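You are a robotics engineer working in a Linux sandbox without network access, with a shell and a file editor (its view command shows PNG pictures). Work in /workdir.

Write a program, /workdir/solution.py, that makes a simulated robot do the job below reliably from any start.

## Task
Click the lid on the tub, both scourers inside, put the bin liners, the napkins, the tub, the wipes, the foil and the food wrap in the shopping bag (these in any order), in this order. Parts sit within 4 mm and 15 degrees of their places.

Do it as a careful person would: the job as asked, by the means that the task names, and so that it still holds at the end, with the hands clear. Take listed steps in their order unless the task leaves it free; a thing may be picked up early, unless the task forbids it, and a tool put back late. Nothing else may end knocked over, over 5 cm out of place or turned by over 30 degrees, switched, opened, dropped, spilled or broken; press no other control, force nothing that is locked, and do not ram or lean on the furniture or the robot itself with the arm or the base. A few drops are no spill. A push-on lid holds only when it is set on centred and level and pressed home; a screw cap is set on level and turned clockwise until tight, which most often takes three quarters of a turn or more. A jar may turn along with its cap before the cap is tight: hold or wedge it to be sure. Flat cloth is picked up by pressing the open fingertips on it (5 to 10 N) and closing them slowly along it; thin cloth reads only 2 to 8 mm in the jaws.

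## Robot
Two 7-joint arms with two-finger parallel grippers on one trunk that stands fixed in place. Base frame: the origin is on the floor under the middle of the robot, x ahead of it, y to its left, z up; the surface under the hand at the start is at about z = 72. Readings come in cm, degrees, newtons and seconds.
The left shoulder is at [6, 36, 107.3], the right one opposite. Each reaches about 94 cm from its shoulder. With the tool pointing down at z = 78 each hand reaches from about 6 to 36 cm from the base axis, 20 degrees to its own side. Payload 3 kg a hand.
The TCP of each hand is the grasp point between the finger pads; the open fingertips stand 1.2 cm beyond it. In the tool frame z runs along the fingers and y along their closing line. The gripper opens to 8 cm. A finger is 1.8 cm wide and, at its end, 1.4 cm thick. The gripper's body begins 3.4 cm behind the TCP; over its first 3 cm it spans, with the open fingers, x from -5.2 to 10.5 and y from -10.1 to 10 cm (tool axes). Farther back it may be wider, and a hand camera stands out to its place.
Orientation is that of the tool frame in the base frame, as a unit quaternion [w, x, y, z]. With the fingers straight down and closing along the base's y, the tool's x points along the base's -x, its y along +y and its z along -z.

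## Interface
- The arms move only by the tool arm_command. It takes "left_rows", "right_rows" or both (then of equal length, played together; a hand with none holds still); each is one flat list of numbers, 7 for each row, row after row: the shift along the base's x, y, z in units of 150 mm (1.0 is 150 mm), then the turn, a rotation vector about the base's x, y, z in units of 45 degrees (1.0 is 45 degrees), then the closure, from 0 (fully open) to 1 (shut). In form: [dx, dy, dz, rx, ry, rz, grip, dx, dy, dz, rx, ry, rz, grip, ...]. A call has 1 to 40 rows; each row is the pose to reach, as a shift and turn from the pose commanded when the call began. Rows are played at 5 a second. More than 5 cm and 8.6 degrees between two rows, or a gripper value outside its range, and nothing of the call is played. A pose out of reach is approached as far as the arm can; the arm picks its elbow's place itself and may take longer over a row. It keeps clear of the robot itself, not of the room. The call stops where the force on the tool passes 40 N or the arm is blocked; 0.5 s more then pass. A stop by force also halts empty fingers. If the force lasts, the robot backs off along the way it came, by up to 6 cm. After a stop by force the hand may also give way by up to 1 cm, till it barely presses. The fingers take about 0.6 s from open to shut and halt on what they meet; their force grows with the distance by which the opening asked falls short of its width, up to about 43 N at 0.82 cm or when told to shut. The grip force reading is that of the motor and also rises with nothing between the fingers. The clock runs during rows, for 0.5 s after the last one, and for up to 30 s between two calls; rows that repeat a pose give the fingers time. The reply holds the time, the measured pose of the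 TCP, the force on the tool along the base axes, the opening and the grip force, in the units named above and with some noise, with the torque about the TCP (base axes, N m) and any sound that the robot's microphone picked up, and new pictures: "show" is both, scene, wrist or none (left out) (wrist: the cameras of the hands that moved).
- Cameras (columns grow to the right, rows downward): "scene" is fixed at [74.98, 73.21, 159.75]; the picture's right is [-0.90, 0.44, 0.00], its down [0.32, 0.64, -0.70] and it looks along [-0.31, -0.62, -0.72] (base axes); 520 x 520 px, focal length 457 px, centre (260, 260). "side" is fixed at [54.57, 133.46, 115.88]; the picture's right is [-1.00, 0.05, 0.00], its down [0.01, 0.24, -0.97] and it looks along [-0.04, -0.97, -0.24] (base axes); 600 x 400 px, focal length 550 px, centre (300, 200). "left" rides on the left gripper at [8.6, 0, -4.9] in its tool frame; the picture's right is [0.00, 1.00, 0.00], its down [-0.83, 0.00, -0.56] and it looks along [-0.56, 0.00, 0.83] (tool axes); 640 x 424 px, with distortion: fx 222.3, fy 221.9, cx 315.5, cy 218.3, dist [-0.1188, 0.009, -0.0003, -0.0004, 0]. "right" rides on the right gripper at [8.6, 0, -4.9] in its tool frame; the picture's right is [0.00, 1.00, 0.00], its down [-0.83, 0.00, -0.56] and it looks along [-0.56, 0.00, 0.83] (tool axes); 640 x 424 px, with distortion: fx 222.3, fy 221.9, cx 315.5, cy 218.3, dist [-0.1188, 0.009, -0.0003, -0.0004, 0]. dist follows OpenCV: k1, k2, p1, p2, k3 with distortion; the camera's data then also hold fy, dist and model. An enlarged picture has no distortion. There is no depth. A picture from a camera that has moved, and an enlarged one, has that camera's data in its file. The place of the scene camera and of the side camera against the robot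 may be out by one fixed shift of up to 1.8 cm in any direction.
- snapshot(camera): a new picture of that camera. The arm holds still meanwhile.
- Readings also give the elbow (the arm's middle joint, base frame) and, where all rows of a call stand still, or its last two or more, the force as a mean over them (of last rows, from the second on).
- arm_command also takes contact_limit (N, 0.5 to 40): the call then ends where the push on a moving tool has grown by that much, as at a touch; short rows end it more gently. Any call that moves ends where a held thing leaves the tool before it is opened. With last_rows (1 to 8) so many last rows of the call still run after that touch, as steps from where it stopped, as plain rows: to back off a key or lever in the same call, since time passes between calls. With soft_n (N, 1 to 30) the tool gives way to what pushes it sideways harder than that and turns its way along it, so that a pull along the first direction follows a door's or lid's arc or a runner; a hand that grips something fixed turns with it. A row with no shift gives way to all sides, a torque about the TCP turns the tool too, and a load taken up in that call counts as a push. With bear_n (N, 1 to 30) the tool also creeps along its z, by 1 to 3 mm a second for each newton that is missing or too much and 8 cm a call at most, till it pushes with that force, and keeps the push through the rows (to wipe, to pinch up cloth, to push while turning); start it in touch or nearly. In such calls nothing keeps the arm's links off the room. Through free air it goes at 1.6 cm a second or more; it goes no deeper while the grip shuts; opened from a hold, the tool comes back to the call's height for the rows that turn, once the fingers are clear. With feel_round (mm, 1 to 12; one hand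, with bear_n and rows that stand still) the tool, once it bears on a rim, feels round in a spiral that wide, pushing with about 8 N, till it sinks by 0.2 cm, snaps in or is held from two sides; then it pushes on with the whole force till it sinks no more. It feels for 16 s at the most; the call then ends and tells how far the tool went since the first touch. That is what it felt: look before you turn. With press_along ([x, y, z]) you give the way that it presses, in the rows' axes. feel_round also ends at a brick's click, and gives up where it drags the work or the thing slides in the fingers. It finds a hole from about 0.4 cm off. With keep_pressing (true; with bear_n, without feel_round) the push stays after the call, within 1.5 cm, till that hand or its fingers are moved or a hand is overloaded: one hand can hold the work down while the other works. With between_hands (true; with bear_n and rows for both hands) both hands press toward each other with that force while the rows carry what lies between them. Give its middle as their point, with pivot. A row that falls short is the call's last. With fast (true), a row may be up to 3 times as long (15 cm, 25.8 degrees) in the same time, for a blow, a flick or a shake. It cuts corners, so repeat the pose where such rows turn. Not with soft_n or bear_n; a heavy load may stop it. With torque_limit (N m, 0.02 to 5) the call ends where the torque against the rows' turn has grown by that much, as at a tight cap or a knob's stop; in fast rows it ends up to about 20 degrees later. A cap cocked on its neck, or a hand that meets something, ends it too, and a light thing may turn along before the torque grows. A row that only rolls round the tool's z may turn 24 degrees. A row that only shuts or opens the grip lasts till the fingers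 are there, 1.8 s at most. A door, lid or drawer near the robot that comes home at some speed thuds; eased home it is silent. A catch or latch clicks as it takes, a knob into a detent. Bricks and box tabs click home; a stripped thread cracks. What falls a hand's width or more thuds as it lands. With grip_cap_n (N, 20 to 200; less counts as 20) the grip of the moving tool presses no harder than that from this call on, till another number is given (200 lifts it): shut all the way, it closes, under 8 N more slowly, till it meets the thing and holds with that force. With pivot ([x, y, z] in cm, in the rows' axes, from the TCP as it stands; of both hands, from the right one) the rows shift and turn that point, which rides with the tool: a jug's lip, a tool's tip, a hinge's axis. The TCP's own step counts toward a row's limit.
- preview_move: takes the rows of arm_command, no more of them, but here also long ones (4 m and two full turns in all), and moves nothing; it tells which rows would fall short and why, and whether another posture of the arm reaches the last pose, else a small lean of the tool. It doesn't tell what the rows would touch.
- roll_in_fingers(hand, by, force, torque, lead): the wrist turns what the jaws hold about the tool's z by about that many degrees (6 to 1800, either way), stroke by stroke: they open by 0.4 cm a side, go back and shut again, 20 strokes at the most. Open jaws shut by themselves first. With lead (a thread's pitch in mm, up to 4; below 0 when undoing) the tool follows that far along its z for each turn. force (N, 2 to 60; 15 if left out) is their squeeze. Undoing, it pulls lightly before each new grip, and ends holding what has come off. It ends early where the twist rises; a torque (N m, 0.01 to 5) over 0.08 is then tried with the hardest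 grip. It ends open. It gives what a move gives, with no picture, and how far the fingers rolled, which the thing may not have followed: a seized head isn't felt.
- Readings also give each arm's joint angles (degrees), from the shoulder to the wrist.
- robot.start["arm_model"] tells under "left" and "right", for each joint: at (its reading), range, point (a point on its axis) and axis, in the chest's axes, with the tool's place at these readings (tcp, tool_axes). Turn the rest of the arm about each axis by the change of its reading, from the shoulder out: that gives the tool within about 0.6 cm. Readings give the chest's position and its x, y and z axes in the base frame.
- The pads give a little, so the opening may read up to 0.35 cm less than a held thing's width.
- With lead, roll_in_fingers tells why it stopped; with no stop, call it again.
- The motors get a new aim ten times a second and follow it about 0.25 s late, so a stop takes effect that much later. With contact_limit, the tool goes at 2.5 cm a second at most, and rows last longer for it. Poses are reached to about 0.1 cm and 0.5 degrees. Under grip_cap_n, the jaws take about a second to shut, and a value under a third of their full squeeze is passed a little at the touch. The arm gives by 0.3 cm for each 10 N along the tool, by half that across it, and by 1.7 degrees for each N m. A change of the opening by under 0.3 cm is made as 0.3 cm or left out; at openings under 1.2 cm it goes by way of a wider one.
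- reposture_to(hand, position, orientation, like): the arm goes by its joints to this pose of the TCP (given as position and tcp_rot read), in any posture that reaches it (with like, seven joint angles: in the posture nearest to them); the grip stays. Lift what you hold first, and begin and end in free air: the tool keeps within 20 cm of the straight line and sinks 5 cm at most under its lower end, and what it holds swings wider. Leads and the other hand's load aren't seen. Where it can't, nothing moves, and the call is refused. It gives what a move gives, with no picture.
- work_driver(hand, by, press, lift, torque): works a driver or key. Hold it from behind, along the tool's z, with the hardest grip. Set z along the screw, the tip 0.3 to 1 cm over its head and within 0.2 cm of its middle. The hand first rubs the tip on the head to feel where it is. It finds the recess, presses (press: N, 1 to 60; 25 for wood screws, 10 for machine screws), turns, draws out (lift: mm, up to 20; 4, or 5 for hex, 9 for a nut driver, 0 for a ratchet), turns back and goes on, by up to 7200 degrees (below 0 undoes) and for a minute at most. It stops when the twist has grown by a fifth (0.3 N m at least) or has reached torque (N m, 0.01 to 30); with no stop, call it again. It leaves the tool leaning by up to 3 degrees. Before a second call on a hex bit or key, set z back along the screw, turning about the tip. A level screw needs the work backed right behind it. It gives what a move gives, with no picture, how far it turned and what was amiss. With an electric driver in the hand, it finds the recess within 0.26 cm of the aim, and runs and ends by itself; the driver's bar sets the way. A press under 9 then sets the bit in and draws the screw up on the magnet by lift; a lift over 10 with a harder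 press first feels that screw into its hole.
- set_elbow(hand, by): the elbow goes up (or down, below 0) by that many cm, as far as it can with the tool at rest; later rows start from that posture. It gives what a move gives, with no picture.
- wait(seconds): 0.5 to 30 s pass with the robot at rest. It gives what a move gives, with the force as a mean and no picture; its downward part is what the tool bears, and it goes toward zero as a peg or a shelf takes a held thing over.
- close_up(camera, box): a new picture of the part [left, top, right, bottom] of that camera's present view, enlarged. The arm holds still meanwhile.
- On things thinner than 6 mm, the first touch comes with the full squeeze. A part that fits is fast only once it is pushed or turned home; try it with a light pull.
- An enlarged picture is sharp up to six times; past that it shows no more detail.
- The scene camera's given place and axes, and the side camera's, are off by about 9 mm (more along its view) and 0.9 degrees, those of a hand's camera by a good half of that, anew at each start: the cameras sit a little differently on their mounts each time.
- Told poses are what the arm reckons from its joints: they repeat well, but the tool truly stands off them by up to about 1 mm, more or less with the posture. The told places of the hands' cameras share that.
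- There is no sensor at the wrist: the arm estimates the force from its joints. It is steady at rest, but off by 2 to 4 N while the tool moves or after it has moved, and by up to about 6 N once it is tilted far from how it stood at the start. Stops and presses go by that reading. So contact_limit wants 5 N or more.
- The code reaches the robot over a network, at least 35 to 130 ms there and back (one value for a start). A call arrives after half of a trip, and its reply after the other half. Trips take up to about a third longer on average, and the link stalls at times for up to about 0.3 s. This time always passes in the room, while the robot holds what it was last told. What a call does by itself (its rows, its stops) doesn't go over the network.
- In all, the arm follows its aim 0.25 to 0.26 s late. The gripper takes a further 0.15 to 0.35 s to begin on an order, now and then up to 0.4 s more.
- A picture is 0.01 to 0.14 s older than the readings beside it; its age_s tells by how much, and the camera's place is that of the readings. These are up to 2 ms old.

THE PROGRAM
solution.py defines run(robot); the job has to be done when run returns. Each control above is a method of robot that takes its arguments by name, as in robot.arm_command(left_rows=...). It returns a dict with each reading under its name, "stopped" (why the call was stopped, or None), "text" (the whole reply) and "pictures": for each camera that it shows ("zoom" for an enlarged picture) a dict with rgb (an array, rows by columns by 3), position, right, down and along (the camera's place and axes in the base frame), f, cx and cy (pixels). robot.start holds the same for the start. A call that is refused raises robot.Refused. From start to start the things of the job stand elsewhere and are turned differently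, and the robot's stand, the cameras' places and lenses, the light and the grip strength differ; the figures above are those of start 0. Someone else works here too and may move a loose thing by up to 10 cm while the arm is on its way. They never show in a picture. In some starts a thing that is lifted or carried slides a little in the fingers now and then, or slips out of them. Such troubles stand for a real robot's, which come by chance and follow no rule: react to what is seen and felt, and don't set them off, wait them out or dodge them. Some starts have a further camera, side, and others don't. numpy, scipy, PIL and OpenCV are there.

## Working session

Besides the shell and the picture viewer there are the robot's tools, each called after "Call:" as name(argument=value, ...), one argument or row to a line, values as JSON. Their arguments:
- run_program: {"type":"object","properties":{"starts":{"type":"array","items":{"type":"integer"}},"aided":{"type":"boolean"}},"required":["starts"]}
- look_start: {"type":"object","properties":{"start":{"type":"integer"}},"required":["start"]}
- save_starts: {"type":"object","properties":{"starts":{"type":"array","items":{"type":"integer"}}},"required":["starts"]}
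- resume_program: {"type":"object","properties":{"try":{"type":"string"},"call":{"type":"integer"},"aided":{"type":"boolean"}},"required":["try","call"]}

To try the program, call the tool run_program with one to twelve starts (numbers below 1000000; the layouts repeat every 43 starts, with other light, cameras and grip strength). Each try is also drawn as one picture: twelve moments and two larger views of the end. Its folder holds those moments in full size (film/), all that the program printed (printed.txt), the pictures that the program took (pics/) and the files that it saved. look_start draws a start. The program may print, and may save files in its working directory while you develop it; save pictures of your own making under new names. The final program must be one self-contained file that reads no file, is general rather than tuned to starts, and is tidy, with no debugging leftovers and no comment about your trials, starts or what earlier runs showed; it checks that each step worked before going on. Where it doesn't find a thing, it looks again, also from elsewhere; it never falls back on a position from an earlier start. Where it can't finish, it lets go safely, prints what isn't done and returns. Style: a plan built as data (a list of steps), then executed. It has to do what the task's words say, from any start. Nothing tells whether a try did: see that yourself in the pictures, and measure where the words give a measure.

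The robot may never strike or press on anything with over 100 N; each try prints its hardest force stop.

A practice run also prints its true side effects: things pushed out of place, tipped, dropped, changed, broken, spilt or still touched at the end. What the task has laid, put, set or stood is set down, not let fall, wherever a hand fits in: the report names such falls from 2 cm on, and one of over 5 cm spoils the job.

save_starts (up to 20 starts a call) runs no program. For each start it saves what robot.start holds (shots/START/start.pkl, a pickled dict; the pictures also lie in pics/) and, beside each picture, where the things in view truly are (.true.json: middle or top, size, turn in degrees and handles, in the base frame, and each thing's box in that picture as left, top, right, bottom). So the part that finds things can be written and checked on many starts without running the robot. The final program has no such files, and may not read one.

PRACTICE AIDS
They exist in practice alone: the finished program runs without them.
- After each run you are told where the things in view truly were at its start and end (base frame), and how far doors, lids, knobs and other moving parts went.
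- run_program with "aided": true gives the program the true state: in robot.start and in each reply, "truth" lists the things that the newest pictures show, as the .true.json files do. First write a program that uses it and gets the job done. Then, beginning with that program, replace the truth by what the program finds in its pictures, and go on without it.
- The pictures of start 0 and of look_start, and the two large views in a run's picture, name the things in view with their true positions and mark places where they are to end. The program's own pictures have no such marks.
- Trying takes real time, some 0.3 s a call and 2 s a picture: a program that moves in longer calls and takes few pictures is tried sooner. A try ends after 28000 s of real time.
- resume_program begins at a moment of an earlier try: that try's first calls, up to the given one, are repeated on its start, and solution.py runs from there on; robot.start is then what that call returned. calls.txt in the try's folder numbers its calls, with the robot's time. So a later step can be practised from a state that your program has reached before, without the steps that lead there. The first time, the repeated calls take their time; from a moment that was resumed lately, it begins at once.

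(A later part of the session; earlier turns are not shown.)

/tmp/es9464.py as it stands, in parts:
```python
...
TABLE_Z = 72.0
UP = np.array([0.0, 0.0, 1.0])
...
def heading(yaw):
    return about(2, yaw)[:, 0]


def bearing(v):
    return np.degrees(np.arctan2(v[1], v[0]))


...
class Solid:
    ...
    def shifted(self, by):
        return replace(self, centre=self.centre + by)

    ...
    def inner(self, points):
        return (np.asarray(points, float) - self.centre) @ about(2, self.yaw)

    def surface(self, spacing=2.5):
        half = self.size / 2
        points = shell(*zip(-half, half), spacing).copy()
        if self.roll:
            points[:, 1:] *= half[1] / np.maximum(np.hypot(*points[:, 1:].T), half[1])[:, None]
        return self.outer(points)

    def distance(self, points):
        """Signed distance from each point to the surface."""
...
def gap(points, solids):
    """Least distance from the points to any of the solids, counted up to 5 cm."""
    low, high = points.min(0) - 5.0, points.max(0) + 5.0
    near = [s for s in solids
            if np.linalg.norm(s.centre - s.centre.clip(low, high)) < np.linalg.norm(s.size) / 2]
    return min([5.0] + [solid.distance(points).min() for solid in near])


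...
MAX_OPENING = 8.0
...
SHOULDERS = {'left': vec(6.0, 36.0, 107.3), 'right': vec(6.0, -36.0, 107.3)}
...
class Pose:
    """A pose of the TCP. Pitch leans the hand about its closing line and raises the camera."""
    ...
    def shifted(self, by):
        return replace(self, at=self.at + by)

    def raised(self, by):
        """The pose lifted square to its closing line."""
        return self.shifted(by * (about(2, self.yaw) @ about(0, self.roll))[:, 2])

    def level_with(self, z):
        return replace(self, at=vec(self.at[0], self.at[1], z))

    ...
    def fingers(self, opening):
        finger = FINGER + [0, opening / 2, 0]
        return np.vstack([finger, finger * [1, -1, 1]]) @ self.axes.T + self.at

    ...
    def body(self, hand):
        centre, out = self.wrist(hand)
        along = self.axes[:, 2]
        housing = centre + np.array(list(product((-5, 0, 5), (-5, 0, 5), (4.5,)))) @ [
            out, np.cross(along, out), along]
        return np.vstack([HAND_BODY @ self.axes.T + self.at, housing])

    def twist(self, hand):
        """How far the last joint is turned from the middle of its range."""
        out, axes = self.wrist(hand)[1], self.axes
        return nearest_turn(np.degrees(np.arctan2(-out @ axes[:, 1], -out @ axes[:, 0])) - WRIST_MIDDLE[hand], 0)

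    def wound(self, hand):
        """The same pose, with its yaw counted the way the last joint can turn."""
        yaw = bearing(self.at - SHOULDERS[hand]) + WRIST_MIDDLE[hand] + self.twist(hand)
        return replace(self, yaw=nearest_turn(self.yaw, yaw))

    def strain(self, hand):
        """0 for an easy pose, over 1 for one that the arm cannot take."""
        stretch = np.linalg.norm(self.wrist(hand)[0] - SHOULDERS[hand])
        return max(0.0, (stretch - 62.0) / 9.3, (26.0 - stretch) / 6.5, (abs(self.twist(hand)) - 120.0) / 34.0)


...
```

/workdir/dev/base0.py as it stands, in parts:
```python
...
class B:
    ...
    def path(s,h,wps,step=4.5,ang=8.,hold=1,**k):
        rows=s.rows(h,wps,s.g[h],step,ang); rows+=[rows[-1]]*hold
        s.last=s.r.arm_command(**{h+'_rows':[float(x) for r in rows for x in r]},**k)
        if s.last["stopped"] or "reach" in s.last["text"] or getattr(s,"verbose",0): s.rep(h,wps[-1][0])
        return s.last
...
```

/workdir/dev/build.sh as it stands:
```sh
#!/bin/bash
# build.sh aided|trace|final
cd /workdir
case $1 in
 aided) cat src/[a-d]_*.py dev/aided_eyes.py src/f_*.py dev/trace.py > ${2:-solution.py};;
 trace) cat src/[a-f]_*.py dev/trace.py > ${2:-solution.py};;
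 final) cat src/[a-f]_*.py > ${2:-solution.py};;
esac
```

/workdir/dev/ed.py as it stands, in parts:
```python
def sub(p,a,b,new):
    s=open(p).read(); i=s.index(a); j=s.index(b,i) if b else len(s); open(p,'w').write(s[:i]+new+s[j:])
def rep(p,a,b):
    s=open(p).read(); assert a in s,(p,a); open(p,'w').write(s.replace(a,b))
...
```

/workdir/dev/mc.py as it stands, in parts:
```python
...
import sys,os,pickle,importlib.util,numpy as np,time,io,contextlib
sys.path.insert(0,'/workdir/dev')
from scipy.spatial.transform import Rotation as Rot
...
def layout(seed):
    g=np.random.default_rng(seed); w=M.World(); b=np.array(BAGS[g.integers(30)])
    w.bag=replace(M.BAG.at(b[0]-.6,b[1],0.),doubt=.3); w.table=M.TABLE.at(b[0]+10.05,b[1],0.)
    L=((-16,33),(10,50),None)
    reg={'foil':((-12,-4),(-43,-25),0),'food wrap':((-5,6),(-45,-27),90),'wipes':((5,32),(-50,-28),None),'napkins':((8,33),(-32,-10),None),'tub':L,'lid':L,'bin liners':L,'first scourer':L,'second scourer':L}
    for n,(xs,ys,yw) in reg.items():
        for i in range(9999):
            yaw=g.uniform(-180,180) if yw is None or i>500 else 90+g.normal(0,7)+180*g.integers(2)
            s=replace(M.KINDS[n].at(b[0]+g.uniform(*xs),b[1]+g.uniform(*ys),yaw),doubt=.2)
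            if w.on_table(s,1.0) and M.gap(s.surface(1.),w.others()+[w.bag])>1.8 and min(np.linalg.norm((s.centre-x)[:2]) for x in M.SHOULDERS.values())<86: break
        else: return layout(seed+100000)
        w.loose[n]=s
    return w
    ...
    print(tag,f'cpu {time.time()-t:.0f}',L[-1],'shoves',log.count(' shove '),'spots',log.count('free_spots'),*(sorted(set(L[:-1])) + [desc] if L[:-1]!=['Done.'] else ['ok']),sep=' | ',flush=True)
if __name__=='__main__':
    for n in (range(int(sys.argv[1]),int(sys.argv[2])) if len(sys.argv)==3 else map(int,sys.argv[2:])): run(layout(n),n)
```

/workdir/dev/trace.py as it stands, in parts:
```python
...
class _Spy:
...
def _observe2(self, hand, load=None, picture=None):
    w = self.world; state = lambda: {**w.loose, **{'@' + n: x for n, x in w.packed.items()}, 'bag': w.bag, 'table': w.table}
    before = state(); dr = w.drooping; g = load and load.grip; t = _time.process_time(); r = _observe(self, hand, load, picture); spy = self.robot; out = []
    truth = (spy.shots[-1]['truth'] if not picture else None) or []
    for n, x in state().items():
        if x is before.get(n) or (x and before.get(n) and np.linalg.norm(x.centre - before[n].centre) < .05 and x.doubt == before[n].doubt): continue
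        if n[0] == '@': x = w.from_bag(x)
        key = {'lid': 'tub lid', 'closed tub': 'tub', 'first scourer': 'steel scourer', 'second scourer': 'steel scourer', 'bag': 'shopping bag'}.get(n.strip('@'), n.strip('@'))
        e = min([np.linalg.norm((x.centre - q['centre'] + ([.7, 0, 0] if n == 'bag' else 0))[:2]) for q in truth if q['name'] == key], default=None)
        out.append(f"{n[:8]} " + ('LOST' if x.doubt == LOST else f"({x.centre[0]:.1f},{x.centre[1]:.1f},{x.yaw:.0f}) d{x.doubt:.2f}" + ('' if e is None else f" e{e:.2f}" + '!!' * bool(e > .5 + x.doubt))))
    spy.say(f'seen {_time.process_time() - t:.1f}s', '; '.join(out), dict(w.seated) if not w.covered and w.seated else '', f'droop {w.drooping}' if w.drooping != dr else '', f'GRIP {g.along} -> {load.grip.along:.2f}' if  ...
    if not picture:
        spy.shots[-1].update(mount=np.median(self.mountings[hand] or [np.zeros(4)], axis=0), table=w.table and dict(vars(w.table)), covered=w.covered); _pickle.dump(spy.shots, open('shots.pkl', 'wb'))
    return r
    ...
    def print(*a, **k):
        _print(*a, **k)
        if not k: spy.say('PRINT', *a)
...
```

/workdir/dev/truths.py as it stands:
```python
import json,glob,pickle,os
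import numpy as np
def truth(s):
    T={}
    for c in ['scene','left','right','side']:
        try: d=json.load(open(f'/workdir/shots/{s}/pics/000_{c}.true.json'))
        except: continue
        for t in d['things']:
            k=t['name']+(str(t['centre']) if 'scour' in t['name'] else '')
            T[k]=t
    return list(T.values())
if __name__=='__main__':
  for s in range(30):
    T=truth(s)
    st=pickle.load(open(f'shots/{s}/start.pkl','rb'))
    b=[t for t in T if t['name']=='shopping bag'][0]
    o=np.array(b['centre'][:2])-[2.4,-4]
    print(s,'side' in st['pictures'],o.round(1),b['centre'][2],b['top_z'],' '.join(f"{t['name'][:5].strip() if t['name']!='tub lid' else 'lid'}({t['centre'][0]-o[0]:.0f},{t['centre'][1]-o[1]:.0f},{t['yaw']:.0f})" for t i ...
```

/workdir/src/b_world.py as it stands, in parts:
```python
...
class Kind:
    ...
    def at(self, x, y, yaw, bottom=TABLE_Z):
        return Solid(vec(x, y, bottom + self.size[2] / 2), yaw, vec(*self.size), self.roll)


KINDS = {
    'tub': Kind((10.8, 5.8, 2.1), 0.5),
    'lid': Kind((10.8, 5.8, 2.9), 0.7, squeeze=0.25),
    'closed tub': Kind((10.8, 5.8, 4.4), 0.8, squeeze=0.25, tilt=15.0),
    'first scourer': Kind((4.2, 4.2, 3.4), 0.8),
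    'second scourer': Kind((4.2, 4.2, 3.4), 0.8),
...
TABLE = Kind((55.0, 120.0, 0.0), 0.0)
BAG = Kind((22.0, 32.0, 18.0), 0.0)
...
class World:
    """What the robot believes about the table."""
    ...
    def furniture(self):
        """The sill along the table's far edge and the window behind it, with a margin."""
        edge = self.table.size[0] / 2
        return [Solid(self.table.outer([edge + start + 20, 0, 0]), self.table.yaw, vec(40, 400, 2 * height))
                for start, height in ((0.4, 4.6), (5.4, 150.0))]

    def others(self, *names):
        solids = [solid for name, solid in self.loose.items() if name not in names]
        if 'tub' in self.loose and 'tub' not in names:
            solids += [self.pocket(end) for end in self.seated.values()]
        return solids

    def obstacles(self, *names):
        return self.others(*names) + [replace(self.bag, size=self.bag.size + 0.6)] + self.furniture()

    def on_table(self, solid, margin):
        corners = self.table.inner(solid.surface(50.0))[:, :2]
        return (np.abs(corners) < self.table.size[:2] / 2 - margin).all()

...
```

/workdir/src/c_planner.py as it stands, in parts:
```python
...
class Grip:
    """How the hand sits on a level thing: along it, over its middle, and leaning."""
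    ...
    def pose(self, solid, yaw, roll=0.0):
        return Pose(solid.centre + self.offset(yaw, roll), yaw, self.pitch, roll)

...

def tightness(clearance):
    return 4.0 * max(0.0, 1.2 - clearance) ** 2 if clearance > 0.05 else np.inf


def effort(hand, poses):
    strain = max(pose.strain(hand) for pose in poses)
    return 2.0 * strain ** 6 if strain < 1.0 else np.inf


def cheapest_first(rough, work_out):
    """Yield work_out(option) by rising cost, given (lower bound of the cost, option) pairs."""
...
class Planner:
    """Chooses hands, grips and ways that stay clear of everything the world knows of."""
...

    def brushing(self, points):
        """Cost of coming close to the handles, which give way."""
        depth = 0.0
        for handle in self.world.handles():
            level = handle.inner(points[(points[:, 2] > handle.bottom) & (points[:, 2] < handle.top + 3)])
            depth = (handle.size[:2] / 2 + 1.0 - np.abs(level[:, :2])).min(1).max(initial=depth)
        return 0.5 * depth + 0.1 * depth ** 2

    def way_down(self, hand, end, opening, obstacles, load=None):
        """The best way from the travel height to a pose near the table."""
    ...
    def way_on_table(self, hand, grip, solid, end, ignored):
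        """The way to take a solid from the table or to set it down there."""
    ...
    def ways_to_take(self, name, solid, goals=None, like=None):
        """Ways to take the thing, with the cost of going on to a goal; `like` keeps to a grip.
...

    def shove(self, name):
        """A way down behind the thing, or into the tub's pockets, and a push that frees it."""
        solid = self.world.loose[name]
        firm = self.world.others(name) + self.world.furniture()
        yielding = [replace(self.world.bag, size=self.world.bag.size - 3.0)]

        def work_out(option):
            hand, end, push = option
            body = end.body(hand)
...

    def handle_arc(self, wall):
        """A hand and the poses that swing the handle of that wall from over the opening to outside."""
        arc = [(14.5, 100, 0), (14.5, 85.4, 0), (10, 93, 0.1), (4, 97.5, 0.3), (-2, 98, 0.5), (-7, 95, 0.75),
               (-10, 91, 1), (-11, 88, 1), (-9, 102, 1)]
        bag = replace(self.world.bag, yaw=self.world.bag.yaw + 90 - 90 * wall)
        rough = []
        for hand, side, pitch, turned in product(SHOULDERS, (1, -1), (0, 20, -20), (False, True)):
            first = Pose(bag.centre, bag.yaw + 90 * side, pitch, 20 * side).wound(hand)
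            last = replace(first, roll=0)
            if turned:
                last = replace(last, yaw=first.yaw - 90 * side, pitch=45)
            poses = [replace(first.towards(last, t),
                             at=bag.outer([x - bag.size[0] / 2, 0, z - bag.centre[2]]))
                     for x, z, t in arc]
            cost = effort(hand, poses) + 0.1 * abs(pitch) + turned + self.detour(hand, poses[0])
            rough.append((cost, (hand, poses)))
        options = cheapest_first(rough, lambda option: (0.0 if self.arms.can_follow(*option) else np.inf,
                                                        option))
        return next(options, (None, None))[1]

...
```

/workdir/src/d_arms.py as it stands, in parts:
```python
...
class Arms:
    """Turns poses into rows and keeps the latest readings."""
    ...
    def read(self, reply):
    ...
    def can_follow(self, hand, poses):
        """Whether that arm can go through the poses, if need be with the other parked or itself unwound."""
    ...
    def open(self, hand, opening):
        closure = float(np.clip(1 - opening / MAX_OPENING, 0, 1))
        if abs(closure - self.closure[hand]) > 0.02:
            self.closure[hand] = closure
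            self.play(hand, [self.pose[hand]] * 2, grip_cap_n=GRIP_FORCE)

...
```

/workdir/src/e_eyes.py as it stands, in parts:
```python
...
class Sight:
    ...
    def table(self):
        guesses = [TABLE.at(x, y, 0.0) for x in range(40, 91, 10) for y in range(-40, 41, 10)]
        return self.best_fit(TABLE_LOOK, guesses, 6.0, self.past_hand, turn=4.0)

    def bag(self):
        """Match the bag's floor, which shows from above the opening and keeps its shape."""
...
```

View /tmp/a.png

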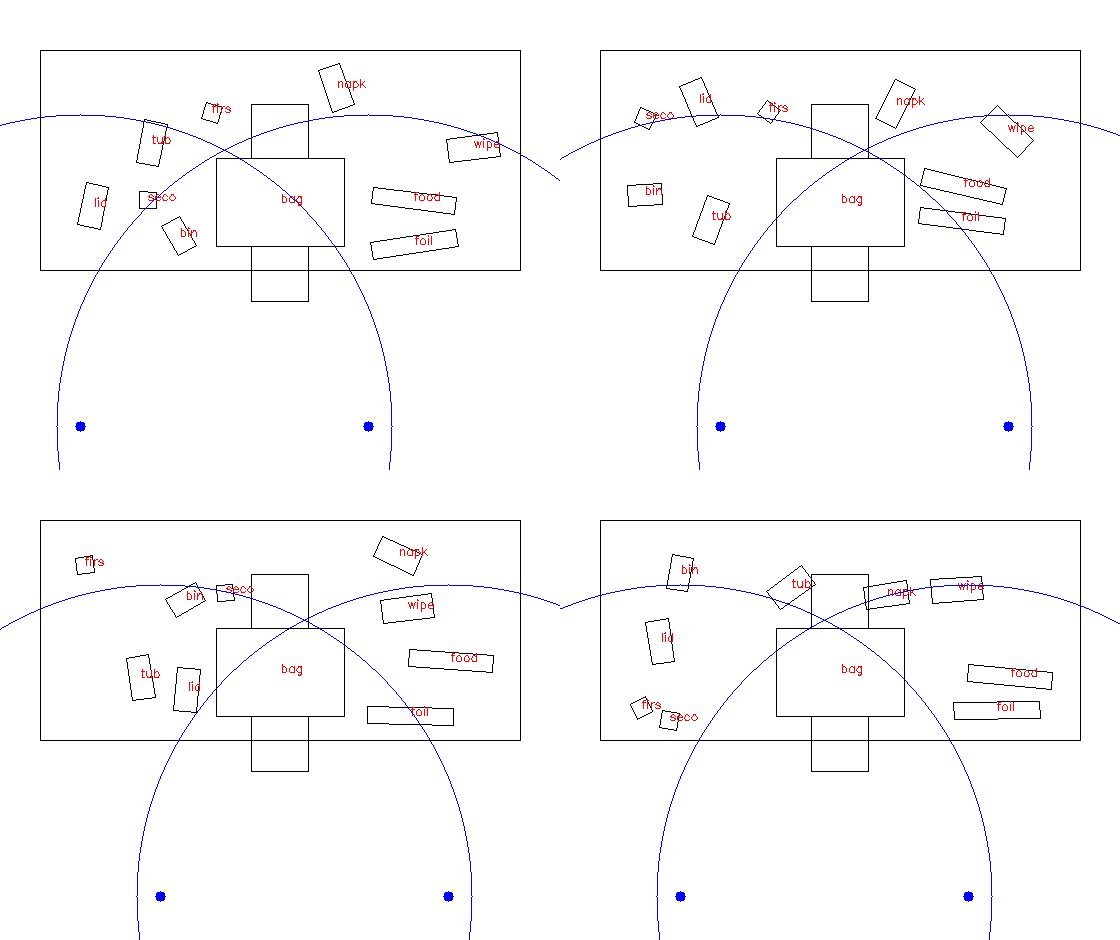

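```bash
cd /workdir && cat > /tmp/c2.py <<'E'
import sys; sys.argv=['x']; sys.path.insert(0,'/workdir/dev')
from mc import *
from truths import truth
def real(n):
    w=M.World(); T=truth(n); b=[t for t in T if t['name']=='shopping bag'][0]['centre']
    w.bag=replace(M.BAG.at(b[0]-.6,b[1],0.),doubt=.3); w.table=M.TABLE.at(b[0]+10.05,b[1],0.); sc=list(M.SCOURERS)
    for t in T:
        nm={'tub lid':'lid'}.get(t['name'],t['name'])
        if nm=='steel scourer': nm=sc.pop()
        if nm not in M.KINDS: continue
        yaw=t.get('yaw',0)+90*(nm in('wipes','food wrap','bin liners'))
        if 'corners' in t:
            c=np.array(t['corners']); yaw=M.bearing(max([c[1]-c[0]+c[2]-c[3],c[2]-c[1]+c[3]-c[0]],key=np.linalg.norm))
        w.loose[nm]=replace(M.KINDS[nm].at(*t['centre'][:2],yaw),doubt=.2)
    return w
if __name__=='__main__':
  G={}
  for n in range(30):
    w=real(n)
    for nm,s in w.loose.items():
        p=s.surface(1.)
        G.setdefault(nm,[]).append((w.bag.distance(p).min(),min(o.distance(p).min() for o in w.others(nm)),min(np.linalg.norm((s.centre-x)[:2]) for x in M.SHOULDERS.values()),(w.table.size[:2]/2-np.abs(w.table.inner(p)[:,:2])).min()))
  for nm,g in G.items():
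    g=np.array(g); print(nm,'bag',np.sort(g[:,0])[:5].round(1),'other',np.sort(g[:,1])[:4].round(1),'reach',np.sort(g[:,2])[-4:].round(),'edge',np.sort(g[:,3])[:3].round(1))
E
python3 /tmp/c2.py
```

```text
tub bag [0.8 1.2 1.4 1.5 2.5] other [1.9 2.  2.2 2.2] reach [65. 69. 70. 75.] edge [3.6 3.8 5. ]
second scourer bag [1.7 2.6 4.3 4.3 6.9] other [1.9 2.2 2.3 2.7] reach [61. 67. 70. 74.] edge [0.  2.2 2.7]
first scourer bag [0.8 2.  2.1 2.5 2.8] other [2.1 2.2 2.7 2.9] reach [67. 70. 73. 76.] edge [-1.6  0.5  2.4]
lid bag [2.8 3.8 4.2 4.2 4.9] other [2.  2.3 2.8 2.9] reach [69. 72. 74. 74.] edge [1.9 3.6 4.5]
bin liners bag [1.1 1.9 3.5 5.1 6.2] other [2.3 2.7 3.9 4.2] reach [77. 80. 83. 85.] edge [1.  4.4 5.3]
napkins bag [1.4 2.4 2.5 3.  3.6] other [2.9 2.9 3.2 3.5] reach [80. 80. 80. 86.] edge [-0.1  0.2  5.5]
wipes bag [ 6.4  9.1 14.7 14.7 16.3] other [1.9 2.1 2.2 2.5] reach [78. 79. 80. 85.] edge [2.1 2.1 4.3]
foil bag [0.6 0.7 0.8 1.1 1.2] other [1.8 1.9 2.  2.1] reach [47. 49. 54. 58.] edge [1.9 2.1 2.2]
food wrap bag [0.7 1.  1.1 1.2 1.8] other [1.8 1.9 1.9 2. ] reach [56. 59. 63. 73.] edge [ 6.3  9.3 10.2]
```

```bash
cd /workdir && cat > /tmp/c3.py <<'E'
import sys; sys.argv=['x']; sys.path.insert(0,'/workdir/dev')
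from mc import *
from itertools import product
for n,nm in ((20,'napkins'),(42,'napkins'),(58,'tub'),(54,'lid')):
    w=layout(n); s=w.loose[nm]
    if nm=='napkins': w.loose={nm:s}
    res=[]
    for hand,sh,p,sk,r,fl in product(M.SHOULDERS,(-3,0,3),(0,15,-15,22,28,-28,34,40,50),(0,12,-12,24,-24),(0,10,-10,20,-20),(0,180)):
        g=M.Grip(sh,s.size[2]/2-M.KINDS[nm].depth+.3,p); e=replace(g.pose(s,s.yaw+fl,r),yaw=s.yaw+fl+sk).wound(hand)
        st=max(e.strain(hand),e.raised(3.6).strain(hand))
        if st<1.0:
            b=e.body(hand); res.append((round(min(M.gap(b,w.obstacles(nm)),b[:,2].min()-72),2),round(st,2),round(e.fingers(s.size[1]+1.2)[:,2].min()-72,2),hand,sh,p,sk,r,fl))
    print(n,nm)
    for R in (0,10,20): print(*sorted([x for x in res if abs(x[7])==R],reverse=True)[:3],sep='\n')
E
python3 /tmp/c3.py | sed 's/np.float64//g'
```

```text
20 napkins
((-0.88), (0.98), (1.62), 'right', 0, -28, 24, 0, 180)
((-0.98), (0.92), (1.71), 'right', -3, -15, 24, 0, 180)
((-1.21), (0.97), (1.6), 'right', -3, 40, -12, 0, 0)
((-0.69), (0.98), (0.77), 'right', -3, 40, -12, -10, 0)
((-0.75), (0.92), (0.87), 'right', -3, -15, 0, 10, 180)
((-0.77), (0.86), (0.78), 'right', -3, -28, 24, 10, 180)
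((-0.31), (0.87), (-0.01), 'right', -3, -28, 12, 20, 180)
((-0.39), (1.0), (-0.01), 'right', 0, -28, 0, 20, 180)
((-0.75), (0.89), (0.07), 'right', 3, 15, -12, -20, 0)
42 napkins
((-0.76), (0.96), (1.6), 'right', -3, 40, 24, 0, 0)
((-1.79), (0.75), (1.6), 'right', 0, 40, 24, 0, 0)
((-2.47), (0.81), (1.6), 'right', 0, 34, 24, 0, 0)
((-0.48), (0.91), (0.77), 'right', -3, 40, 24, -10, 0)
((-0.62), (0.94), (0.77), 'right', -3, 40, 12, -10, 0)
((-0.72), (0.96), (0.77), 'right', -3, 34, 24, -10, 0)
((-0.01), (0.98), (-0.01), 'right', 3, -28, 24, 20, 180)
((-0.01), (0.98), (-0.01), 'right', -3, 28, 24, -20, 0)
((-0.2), (0.91), (-0.03), 'right', -3, 34, 24, -20, 0)
58 tub
((-0.93), (0.9), (0.4), 'left', 0, 34, -24, 0, 0)
((-0.93), (0.8), (0.44), 'left', 0, 50, -24, 0, 0)
((-0.97), (0.91), (0.42), 'left', 0, -28, -24, 0, 180)
((-0.38), (0.99), (-0.41), 'left', 0, 50, -24, 10, 0)
((-0.58), (0.95), (-0.34), 'left', 3, 15, 24, 10, 0)
((-0.58), (0.66), (-0.34), 'left', -3, -15, 24, -10, 180)
((0.62), (0.77), (-1.15), 'left', -3, -15, 24, -20, 180)
((0.14), (0.93), (-1.15), 'left', -3, -15, 12, -20, 180)
((0.14), (0.84), (-1.24), 'left', 0, -28, 12, -20, 180)
54 lid
((-0.01), 0.0, (1.02), 'left', -3, -28, -24, 0, 180)
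((-0.41), (0.99), (1.0), 'right', 3, 40, -12, 0, 0)
((-0.44), 0.0, (1.11), 'left', -3, -15, -24, 0, 180)
((0.8), (0.98), (0.15), 'right', 3, 40, -24, -10, 0)
((0.44), (0.94), (0.15), 'right', 3, 34, -24, -10, 0)
((0.35), 0.0, (0.16), 'left', -3, -28, -24, -10, 180)
((0.24), (0.89), (-0.65), 'right', -3, -28, -24, 20, 180)
((0.24), 0.0, (-0.65), 'left', -3, -28, -24, 20, 180)
((0.17), (0.75), (-0.66), 'right', 3, 40, -24, -20, 0)
```

```bash
cd /workdir && cat dev/ed.py; grep -n "obstacles" src/*.py | cut -c1-170
```

```text
def sub(p,a,b,new):
    s=open(p).read(); i=s.index(a); j=s.index(b,i) if b else len(s); open(p,'w').write(s[:i]+new+s[j:])
def rep(p,a,b):
    s=open(p).read(); assert a in s,(p,a); open(p,'w').write(s.replace(a,b))
G,W,P,A,E,J=['/workdir/src/'+n+'.py' for n in('a_geometry','b_world','c_planner','d_arms','e_eyes','f_job')]
src/b_world.py:125:    def obstacles(self, *names):
src/c_planner.py:115:    def way_down(self, hand, end, opening, obstacles, load=None):
src/c_planner.py:126:                cost += tightness(gap(points, obstacles)) + 0.5 * self.brushing(end.body(hand))
src/c_planner.py:138:        obstacles = self.world.obstacles(*ignored)
src/c_planner.py:143:        slack = min(1.3, (MAX_OPENING - width) / 2, gap(fingers, obstacles) / 2 + 0.1, over_table)
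src/c_planner.py:144:        clearance = min(gap(body, obstacles), gap(body, [solid]) + 0.4, body[:, 2].min() - TABLE_Z)
src/c_planner.py:148:        way = self.way_down(hand, end, width + 2 * slack, obstacles, (grip, solid))
src/c_planner.py:294:                    and gap(there.surface(), self.world.obstacles(name)) > 2.5
src/c_planner.py:400:        return (effort(hand, poses) < np.inf and gap(points, self.world.obstacles()) > 1.0
```

```bash
cd /workdir && cp -r src /tmp/src_048 && cat > /tmp/e.py <<'E'
exec(open('dev/ed.py').read())
rep(P,"""def tightness(clearance):
    return 4.0 * max(0.0, 1.2 - clearance) ** 2 if clearance > 0.05 else np.inf
""","""def tightness(clearance, least=0.05):
    return 4.0 * max(0.0, 1.2 - clearance) ** 2 if clearance > least else np.inf
""")
rep(P,"""    def brushing(self, points):""",'''    def crowding(self, points, ignored):
        """Cost of coming close to things; the bag gives a little, where nothing else will do."""
        world = self.world
        return max(tightness(gap(points, world.others(*ignored) + world.furniture())),
                   tightness(gap(points, [world.bag]) - 0.3, least=-1.6))

    def brushing(self, points):''')
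rep(P,"def way_down(self, hand, end, opening, obstacles, load=None):","def way_down(self, hand, end, opening, ignored, load=None):")
rep(P,"cost += tightness(gap(points, obstacles)) + 0.5","cost += self.crowding(points, ignored) + 0.5")
rep(P,"""        obstacles = self.world.obstacles(*ignored)
        skew""","""        skew""")
rep(P,"""        slack = min(1.3, (MAX_OPENING - width) / 2, gap(fingers, obstacles) / 2 + 0.1, over_table)
        clearance = min(gap(body, obstacles), gap(body, [solid]) + 0.4, body[:, 2].min() - TABLE_Z)
        cost = tightness(clearance) + tightness(slack + 0.15)
""","""        beside = gap(fingers, self.world.obstacles(*ignored))
        slack = min(1.3, (MAX_OPENING - width) / 2, beside / 2 + 0.1, over_table)
        clearance = min(gap(body, [solid]) + 0.4, body[:, 2].min() - TABLE_Z)
        cost = max(self.crowding(body, ignored), tightness(clearance)) + tightness(slack + 0.15)
""")
rep(P,"width + 2 * slack, obstacles, (grip, solid))","width + 2 * slack, ignored, (grip, solid))")
sub(P,"    def shove(self, name):","    def handle_arc",'''    def pushing_pose(self, name, side, turn, pitch):
        """The pose and opening that push the thing towards that side: from behind, or from inside the tub."""
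        solid = self.world.loose[name]
        depth, face = solid.size[1::-1] if side % 180 else solid.size[:2]
        height = solid.size[2] * 0.85 if solid.roll else max(2.3, solid.size[2] * 0.6)
        pose = Pose(solid.centre, solid.yaw + turn, pitch).level_with(TABLE_Z + height)
        if name == 'tub' and not self.world.seated and turn % 180:
            return pose.shifted(0.022 * pitch * heading(pose.yaw) - 0.3 * UP), 3.4
        opening = 0.5 if (turn - side) % 180 else min(4.8, face - 3.0)
        fingers, direction = pose.fingers(opening), heading(solid.yaw + side)
        ahead = (fingers[fingers[:, 2] < solid.top + 0.4] - pose.at) @ direction
        return pose.shifted(-(depth / 2 + ahead.max(initial=0.0) + 0.25) * direction), opening

    def shove(self, name):
        """A way down to the thing and a push that makes it easier to take, or None."""
        world, solid = self.world, self.world.loose[name]

        @lru_cache(maxsize=None)
        def onward(side, length):
            there = solid.shifted(length * heading(solid.yaw + side))
            outline = there.surface(1.5)
            if length and not (world.on_table(there, 1.0) and gap(outline, [world.bag] + world.furniture()) > 0.2):
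                return np.inf
            jostling = max(0.0, 0.5 - gap(outline, world.others(name)))
            return 2.0 * jostling + next(self.ways_to_take(name, there), (np.inf,))[0]

        def work_out(option):
            hand, end, opening, side, length = option
            push, body = length * heading(solid.yaw + side), end.body(hand)
            points = np.vstack([body, end.fingers(opening)])
            passed = np.vstack([points + push * part for part in (0.0, 0.5, 1.0)] + [points + push + 6 * UP])
            cost = effort(hand, [end.shifted(push)]) + 0.3 * self.crowding(passed, (name,))
            cost += 0.3 * tightness(min(body[:, 2].min() - TABLE_Z - 0.3, gap(body, [solid])))
            if cost == np.inf or not onward(side, length) < onward(0, 0.0) - 1.0:
                return np.inf, None
            way = self.way_down(hand, end, opening, (name,))
            return cost + 0.5 * way.cost + onward(side, length), (way, push)

        rough = []
        for side, turn, pitch in product(range(0, 360, 90), range(0, 360, 90), (0, 15, -15, 25, -25, 35)):
            end, opening = self.pushing_pose(name, side, turn, pitch)
            for hand, length in product(SHOULDERS, (4.0, 6.0, 8.5, 11.5)):
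                if end.strain(hand) < 1.0:
                    cost = 0.02 * abs(pitch) + 0.15 * length + 1.5 * (opening < 1)
                    rough.append((cost, (hand, end.wound(hand), opening, side, length)))
        for _, (way, push) in islice(cheapest_first(rough, work_out), 8):
            if self.arms.can_follow(way.hand, way.poses + [way.end.shifted(push)]):
                return way, push
        return None

''')
rep('dev/mc.py',"M.gap(s.surface(1.),w.others()+[w.bag])>1.8","M.gap(s.surface(1.),w.others())>1.8 and M.gap(s.surface(1.),[w.bag])>(1.8 if seed<100 else 1.1)")
E
python3 /tmp/e.py; export OMP_NUM_THREADS=1; (python3 dev/mc.py L 20 42 25 & python3 dev/mc.py L 54 58 61; wait); grep -h -E "shove|transfer" /tmp/mc/{54,58}/log.txt | head -30 | cut -c1-170
```

```text
20 | cpu 33 | end 350.4 | shoves | 1 | spots | 2 | ok
54 | cpu 39 | end 383.4 | shoves | 1 | spots | 3 | ok
42 | cpu 31 | end 293.6 | shoves | 5 | spots | 5 | Not done: bag the napkins | Setback: no hand can get at the napkins | bag [62.  6.] foil(-5,-30,83) food(4,-31,76) wipe(18,-42,46) napk(25,-14,154) tub(-4,32,160) lid(25,35,23) bin (2,49,93) firs(23,18,142) seco(21,49,66)
58 | cpu 49 | end 372.6 | shoves | 1 | spots | 2 | ok
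61 | cpu 23 | end 343.6 | shoves | 1 | spots | 1 | ok
25 | cpu 50 | end 351.4 | shoves | 1 | spots | 1 | ok
#2 t=0 transfer 0.3s first scourer left c2.7 [88.7 54.8 74.6] y0 p-28 r0 o6.8 0.0 step[0. 0.]
#6 t=6.2 transfer 0.1s first scourer left c2.0 [88.7 54.8 74.6] y0 p-28 r0 o6.8 0.0 step[0. 0.]
#9 t=7.8 transfer 0.1s first scourer left c2.0 [88.7 54.8 74.6] y0 p-28 r0 o6.8 0.0 step[0. 0.]
#25 t=26.4 transfer 0.5s second scourer left c5.9 [81.8 19.7 74.6] y-150 p0 r0 o5.3 0.0 step[0. 8.]
#29 t=32.6 transfer 0.3s second scourer left c5.6 [81.8 19.7 74.6] y-150 p0 r0 o5.3 0.0 step[0. 8.]
#43 t=52.0 transfer 0.1s lid None
#43 t=52.0 transfer 0.6s lid None
#44 t=52.0 shove 2.3s lid left c0.2 [64.8 28.6 74.3] y-95 p0 r0 o0.5 None step[0. 0.] [-4.   0.3  0. ]
#52 t=69.6 transfer 0.5s lid None
#54 t=69.6 transfer 11.2s lid left c7.5 [52.2 29.6 74.5] y-29 p-15 r0 o8.0 -1.2 step[0. 0.]
#58 t=73.4 transfer 0.5s lid left c7.3 [52.2 29.6 74.5] y-29 p-15 r0 o8.0 -1.2 step[0. 0.]
#61 t=75.0 transfer 0.5s lid left c7.2 [52.2 29.6 74.5] y-29 p-15 r0 o8.0 -1.2 step[0. 0.]
#77 t=93.0 transfer 0.0s lid left c0.2 [55.  52.  74.2] y-30 p0 r0 o8.0 0.0 step[0. 0.]
#80 t=94.4 transfer 0.0s lid left c0.2 [55.  52.  74.2] y-30 p0 r0 o8.0 0.0 step[0. 0.]
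#128 t=159.0 transfer 2.6s food wrap right c2.6 [ 64.7 -36.7  74.7] y86 p15 r0 o6.8 0.0 step[0. 0.]
#132 t=165.8 transfer 0.1s food wrap right c1.8 [ 64.7 -36.7  74.7] y86 p15 r0 o6.8 0.0 step[0. 0.]
#135 t=167.4 transfer 0.1s food wrap right c1.7 [ 64.7 -36.7  74.7] y86 p15 r0 o6.8 0.0 step[0. 0.]
#155 t=193.4 transfer 4.8s bin liners left c4.2 [80.2 29.6 75.2] y-60 p0 r-10 o7.8 0.0 step[-5.1  6. ]
#159 t=200.6 transfer 0.3s bin liners left c3.5 [80.2 29.6 75.2] y-60 p0 r-10 o7.8 0.0 step[-5.1  6. ]
#162 t=202.2 transfer 0.3s bin liners left c3.4 [80.2 29.6 75.2] y-60 p0 r-10 o7.8 0.0 step[-5.1  6. ]
#182 t=229.8 transfer 0.8s foil left c2.0 [ 51.1 -25.4  75.3] y-91 p0 r0 o6.8 -1.2 step[0. 0.]
#186 t=233.4 transfer 0.0s foil left c1.8 [ 51.1 -25.4  75.3] y-91 p0 r0 o6.8 -1.2 step[0. 0.]
#189 t=235.0 transfer 0.0s foil left c1.8 [ 51.1 -25.4  75.3] y-91 p0 r0 o6.8 -1.2 step[0. 0.]
#209 t=260.8 transfer 0.8s wipes right c1.9 [ 77.8 -25.9  74. ] y-83 p0 r0 o8.0 0.0 step[0. 0.]
#215 t=271.2 transfer 0.0s wipes right c1.2 [ 77.8 -25.9  74. ] y-83 p0 r0 o8.0 0.0 step[0. 0.]
#218 t=272.8 transfer 0.0s wipes right c1.1 [ 77.8 -25.9  74. ] y-83 p0 r0 o8.0 0.0 step[0. 0.]
#236 t=297.8 transfer 0.0s napkins None
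#238 t=297.8 transfer 2.6s napkins right c8.8 [ 89.8 -26.3  75.1] y41 p-28 r0 o8.0 -3.0 step[0. 0.]
#242 t=301.8 transfer 0.9s napkins right c8.4 [ 89.8 -26.3  75.1] y41 p-28 r0 o8.0 -3.0 step[0. 0.]
#245 t=303.4 transfer 0.6s napkins right c8.3 [ 89.8 -26.3  75.1] y41 p-28 r0 o8.0 -3.0 step[0. 0.]
```

```bash
cd /workdir && cat > /tmp/c4.py <<'E'
import sys; sys.argv=['x']; sys.path.insert(0,'/workdir/dev')
from mc import *
from itertools import product
w=layout(42); nm='napkins'; s=w.loose[nm]; w.loose={nm:s}
r=R(w); a=M.Arms(r); p=M.Planner(w,a); hand='right'
print(s.yaw)
for sh,pi,sk,fl in product((-3,3),(28,40,-28,50),(24,-24,0),(0,180)):
    g=M.Grip(sh,s.size[2]/2-M.KINDS[nm].depth+.3,pi); e=replace(g.pose(s,s.yaw+fl,0),yaw=s.yaw+fl+sk).wound(hand)
    if e.strain(hand)<1:
        b=e.body(hand); print(sh,pi,sk,fl,round(e.strain(hand),2),round(e.twist(hand)),M.gap(b,[w.bag]).round(2),M.gap(b,w.furniture()),M.gap(b,[s]).round(2),p.way_on_table(hand,g,s,e,(nm,)).cost)
E
python3 /tmp/c4.py
```

```text
153.63539598549664
-3 40 24 0 0.96 99 -0.46 5.0 -0.61 inf
-3 -28 24 180 0.69 -77 -3.72 5.0 1.05 inf
-3 -28 0 180 0.88 -105 -4.42 5.0 1.29 inf
-3 50 24 0 0.91 88 -2.54 5.0 -1.22 inf
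3 28 24 0 0.69 103 -3.72 5.0 1.05 inf
3 28 0 0 0.88 75 -4.42 5.0 1.29 inf
3 40 24 0 0.54 94 -4.23 5.0 0.6 inf
3 40 0 0 0.76 65 -4.96 5.0 1.24 inf
3 50 24 0 0.49 82 -5.17 5.0 0.67 inf
3 50 0 0 0.7 56 -5.43 5.0 1.09 inf
```

```bash
cd /workdir && export OMP_NUM_THREADS=1; dev/build.sh trace; nohup python3 dev/mc.py 100 160 > /tmp/mc1.txt 2>&1 &
sleep 1
```

```text
(no output)
```

Call:
run_program(
  starts=[24,26,67,69],
  aided=true,
)

```text
start 24: the program ran to its end; ended at 538 s after 439 calls; force stops 0; side effects: none; picture: runs/052_start24/film.png
truly, at the start (base frame, cm): tub middle [56.2, 23.3, 73.0], turned -16.0 degrees; steel scourer middle [66.6, 26.8, 73.7], turned -32.0 degrees; steel scourer middle [36.3, 16.7, 73.7], turned -53.0 degrees; tub lid middle [59.9, 44.8, 73.4], turned 52.0 degrees; bin liners middle [75.3, 16.1, 74.6], turned -142.0 degrees; shopping bag middle [52.4, -4.0, 79.2]; napkins middle [71.7, -29.1, 74.1], turned 126.0 degrees; wipes middle [83.6, -37.3, 73.6], turned 168.0 degrees; foil middle [43.0, -32.8, 74.1], turned -89.0 degrees; food wrap middle [51.0, -36.2, 74.1], turned 176.0 degrees
truly, at the end (base frame, cm): tub middle [53.9, -5.0, 81.1], turned 45.0 degrees; steel scourer middle [52.1, -6.9, 82.0], turned 12.0 degrees; steel scourer middle [55.7, -3.5, 82.4], turned 79.0 degrees; tub lid middle [53.9, -5.2, 82.9], turned 45.0 degrees; bin liners middle [47.7, 5.7, 74.6], turned 133.0 degrees; shopping bag middle [51.8, -4.0, 79.3]; napkins middle [56.1, -1.8, 78.3]; wipes middle [52.2, -9.5, 77.9]; foil middle [51.2, -3.1, 74.1], turned -138.0 degrees; food wrap middle [52.0, -10.3, 74.2], turned 129.0 degrees
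Setback: the wipes slipped out
Done.
end 537.8

start 26: the program ran to its end; ended at 509 s after 376 calls; force stops 0; side effects: none; picture: runs/052_start26/film.png
truly, at the start (base frame, cm): tub middle [65.4, 12.0, 73.0], turned 31.0 degrees; steel scourer middle [51.8, 7.6, 73.7], turned -42.0 degrees; steel scourer middle [77.5, 9.6, 73.7], turned 57.0 degrees; tub lid middle [63.5, 28.1, 73.4], turned 179.0 degrees; bin liners middle [81.9, 27.3, 74.6], turned 168.0 degrees; shopping bag middle [62.4, -14.0, 79.2]; napkins middle [83.5, -33.9, 74.1], turned 35.0 degrees; wipes middle [78.4, -53.5, 73.6], turned 61.0 degrees; foil middle [53.3, -46.8, 74.1], turned 87.0 degrees; food wrap middle [60.8, -49.0, 74.1], turned 178.0 degrees
truly, at the end (base frame, cm): tub middle [64.3, -15.4, 81.0], turned -141.0 degrees; steel scourer middle [66.3, -14.2, 82.1], turned 28.0 degrees; steel scourer middle [62.4, -17.2, 81.9], turned -108.0 degrees; tub lid middle [64.4, -15.6, 82.8], turned 39.0 degrees; bin liners middle [59.4, -6.0, 74.6], turned -46.0 degrees; shopping bag middle [61.9, -14.1, 79.3]; napkins middle [65.9, -10.7, 78.3]; wipes middle [62.7, -19.0, 77.8]; foil middle [61.8, -13.0, 74.2], turned 41.0 degrees; food wrap middle [62.7, -20.7, 74.2], turned 127.0 degrees
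Done.
end 509.0

start 67: the program ran to its end; ended at 477 s after 362 calls; force stops 0; side effects: none; picture: runs/052_start67/film.png
truly, at the start (base frame, cm): tub middle [56.2, 23.3, 73.0], turned -16.0 degrees; steel scourer middle [66.6, 26.8, 73.7], turned -32.0 degrees; steel scourer middle [36.3, 16.7, 73.7], turned -53.0 degrees; tub lid middle [59.9, 44.8, 73.4], turned 52.0 degrees; bin liners middle [75.3, 16.1, 74.6], turned -142.0 degrees; shopping bag middle [52.4, -4.0, 79.2]; napkins middle [71.7, -29.1, 74.1], turned 126.0 degrees; wipes middle [83.6, -37.3, 73.6], turned 168.0 degrees; foil middle [43.0, -32.8, 74.1], turned -89.0 degrees; food wrap middle [51.0, -36.2, 74.1], turned 176.0 degrees
truly, at the end (base frame, cm): tub middle [53.7, -5.4, 81.0], turned 37.0 degrees; steel scourer middle [55.6, -4.1, 82.1], turned 65.0 degrees; steel scourer middle [51.8, -7.1, 81.9], turned 49.0 degrees; tub lid middle [53.7, -5.6, 82.8], turned -143.0 degrees; bin liners middle [48.1, 4.5, 74.6], turned 134.0 degrees; shopping bag middle [51.7, -4.0, 79.3]; napkins middle [54.6, -0.9, 78.3]; wipes middle [52.2, -8.6, 77.8]; foil middle [51.6, -3.1, 74.1], turned -138.0 degrees; food wrap middle [52.6, -11.1, 74.2], turned 129.0 degrees
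Done.
end 476.8

start 69: the program ran to its end; ended at 521 s after 384 calls; force stops 0; side effects: none; picture: runs/052_start69/film.png
truly, at the start (base frame, cm): tub middle [65.4, 12.0, 73.0], turned 31.0 degrees; steel scourer middle [51.8, 7.6, 73.7], turned -42.0 degrees; steel scourer middle [77.5, 9.5, 73.7], turned 57.0 degrees; tub lid middle [63.5, 28.1, 73.4], turned 179.0 degrees; bin liners middle [81.9, 27.3, 74.6], turned 168.0 degrees; shopping bag middle [62.4, -14.0, 79.2]; napkins middle [83.5, -33.9, 74.1], turned 35.0 degrees; wipes middle [78.4, -53.5, 73.6], turned 61.0 degrees; foil middle [53.2, -46.9, 74.1], turned 87.0 degrees; food wrap middle [60.7, -49.0, 74.1], turned 177.0 degrees
truly, at the end (base frame, cm): tub middle [64.2, -15.1, 81.0], turned 39.0 degrees; steel scourer middle [62.4, -16.9, 81.9], turned -124.0 degrees; steel scourer middle [66.2, -13.9, 82.1], turned 68.0 degrees; tub lid middle [64.4, -15.4, 82.8], turned -141.0 degrees; bin liners middle [58.9, -5.7, 74.6], turned -45.0 degrees; shopping bag middle [61.7, -13.9, 79.3]; napkins middle [65.7, -10.7, 78.3]; wipes middle [62.5, -18.6, 77.8]; foil middle [60.9, -13.1, 74.2], turned 43.0 degrees; food wrap middle [62.0, -20.4, 74.2], turned 129.0 degrees
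Setback: the tub slipped out
Done.
end 521.3
```

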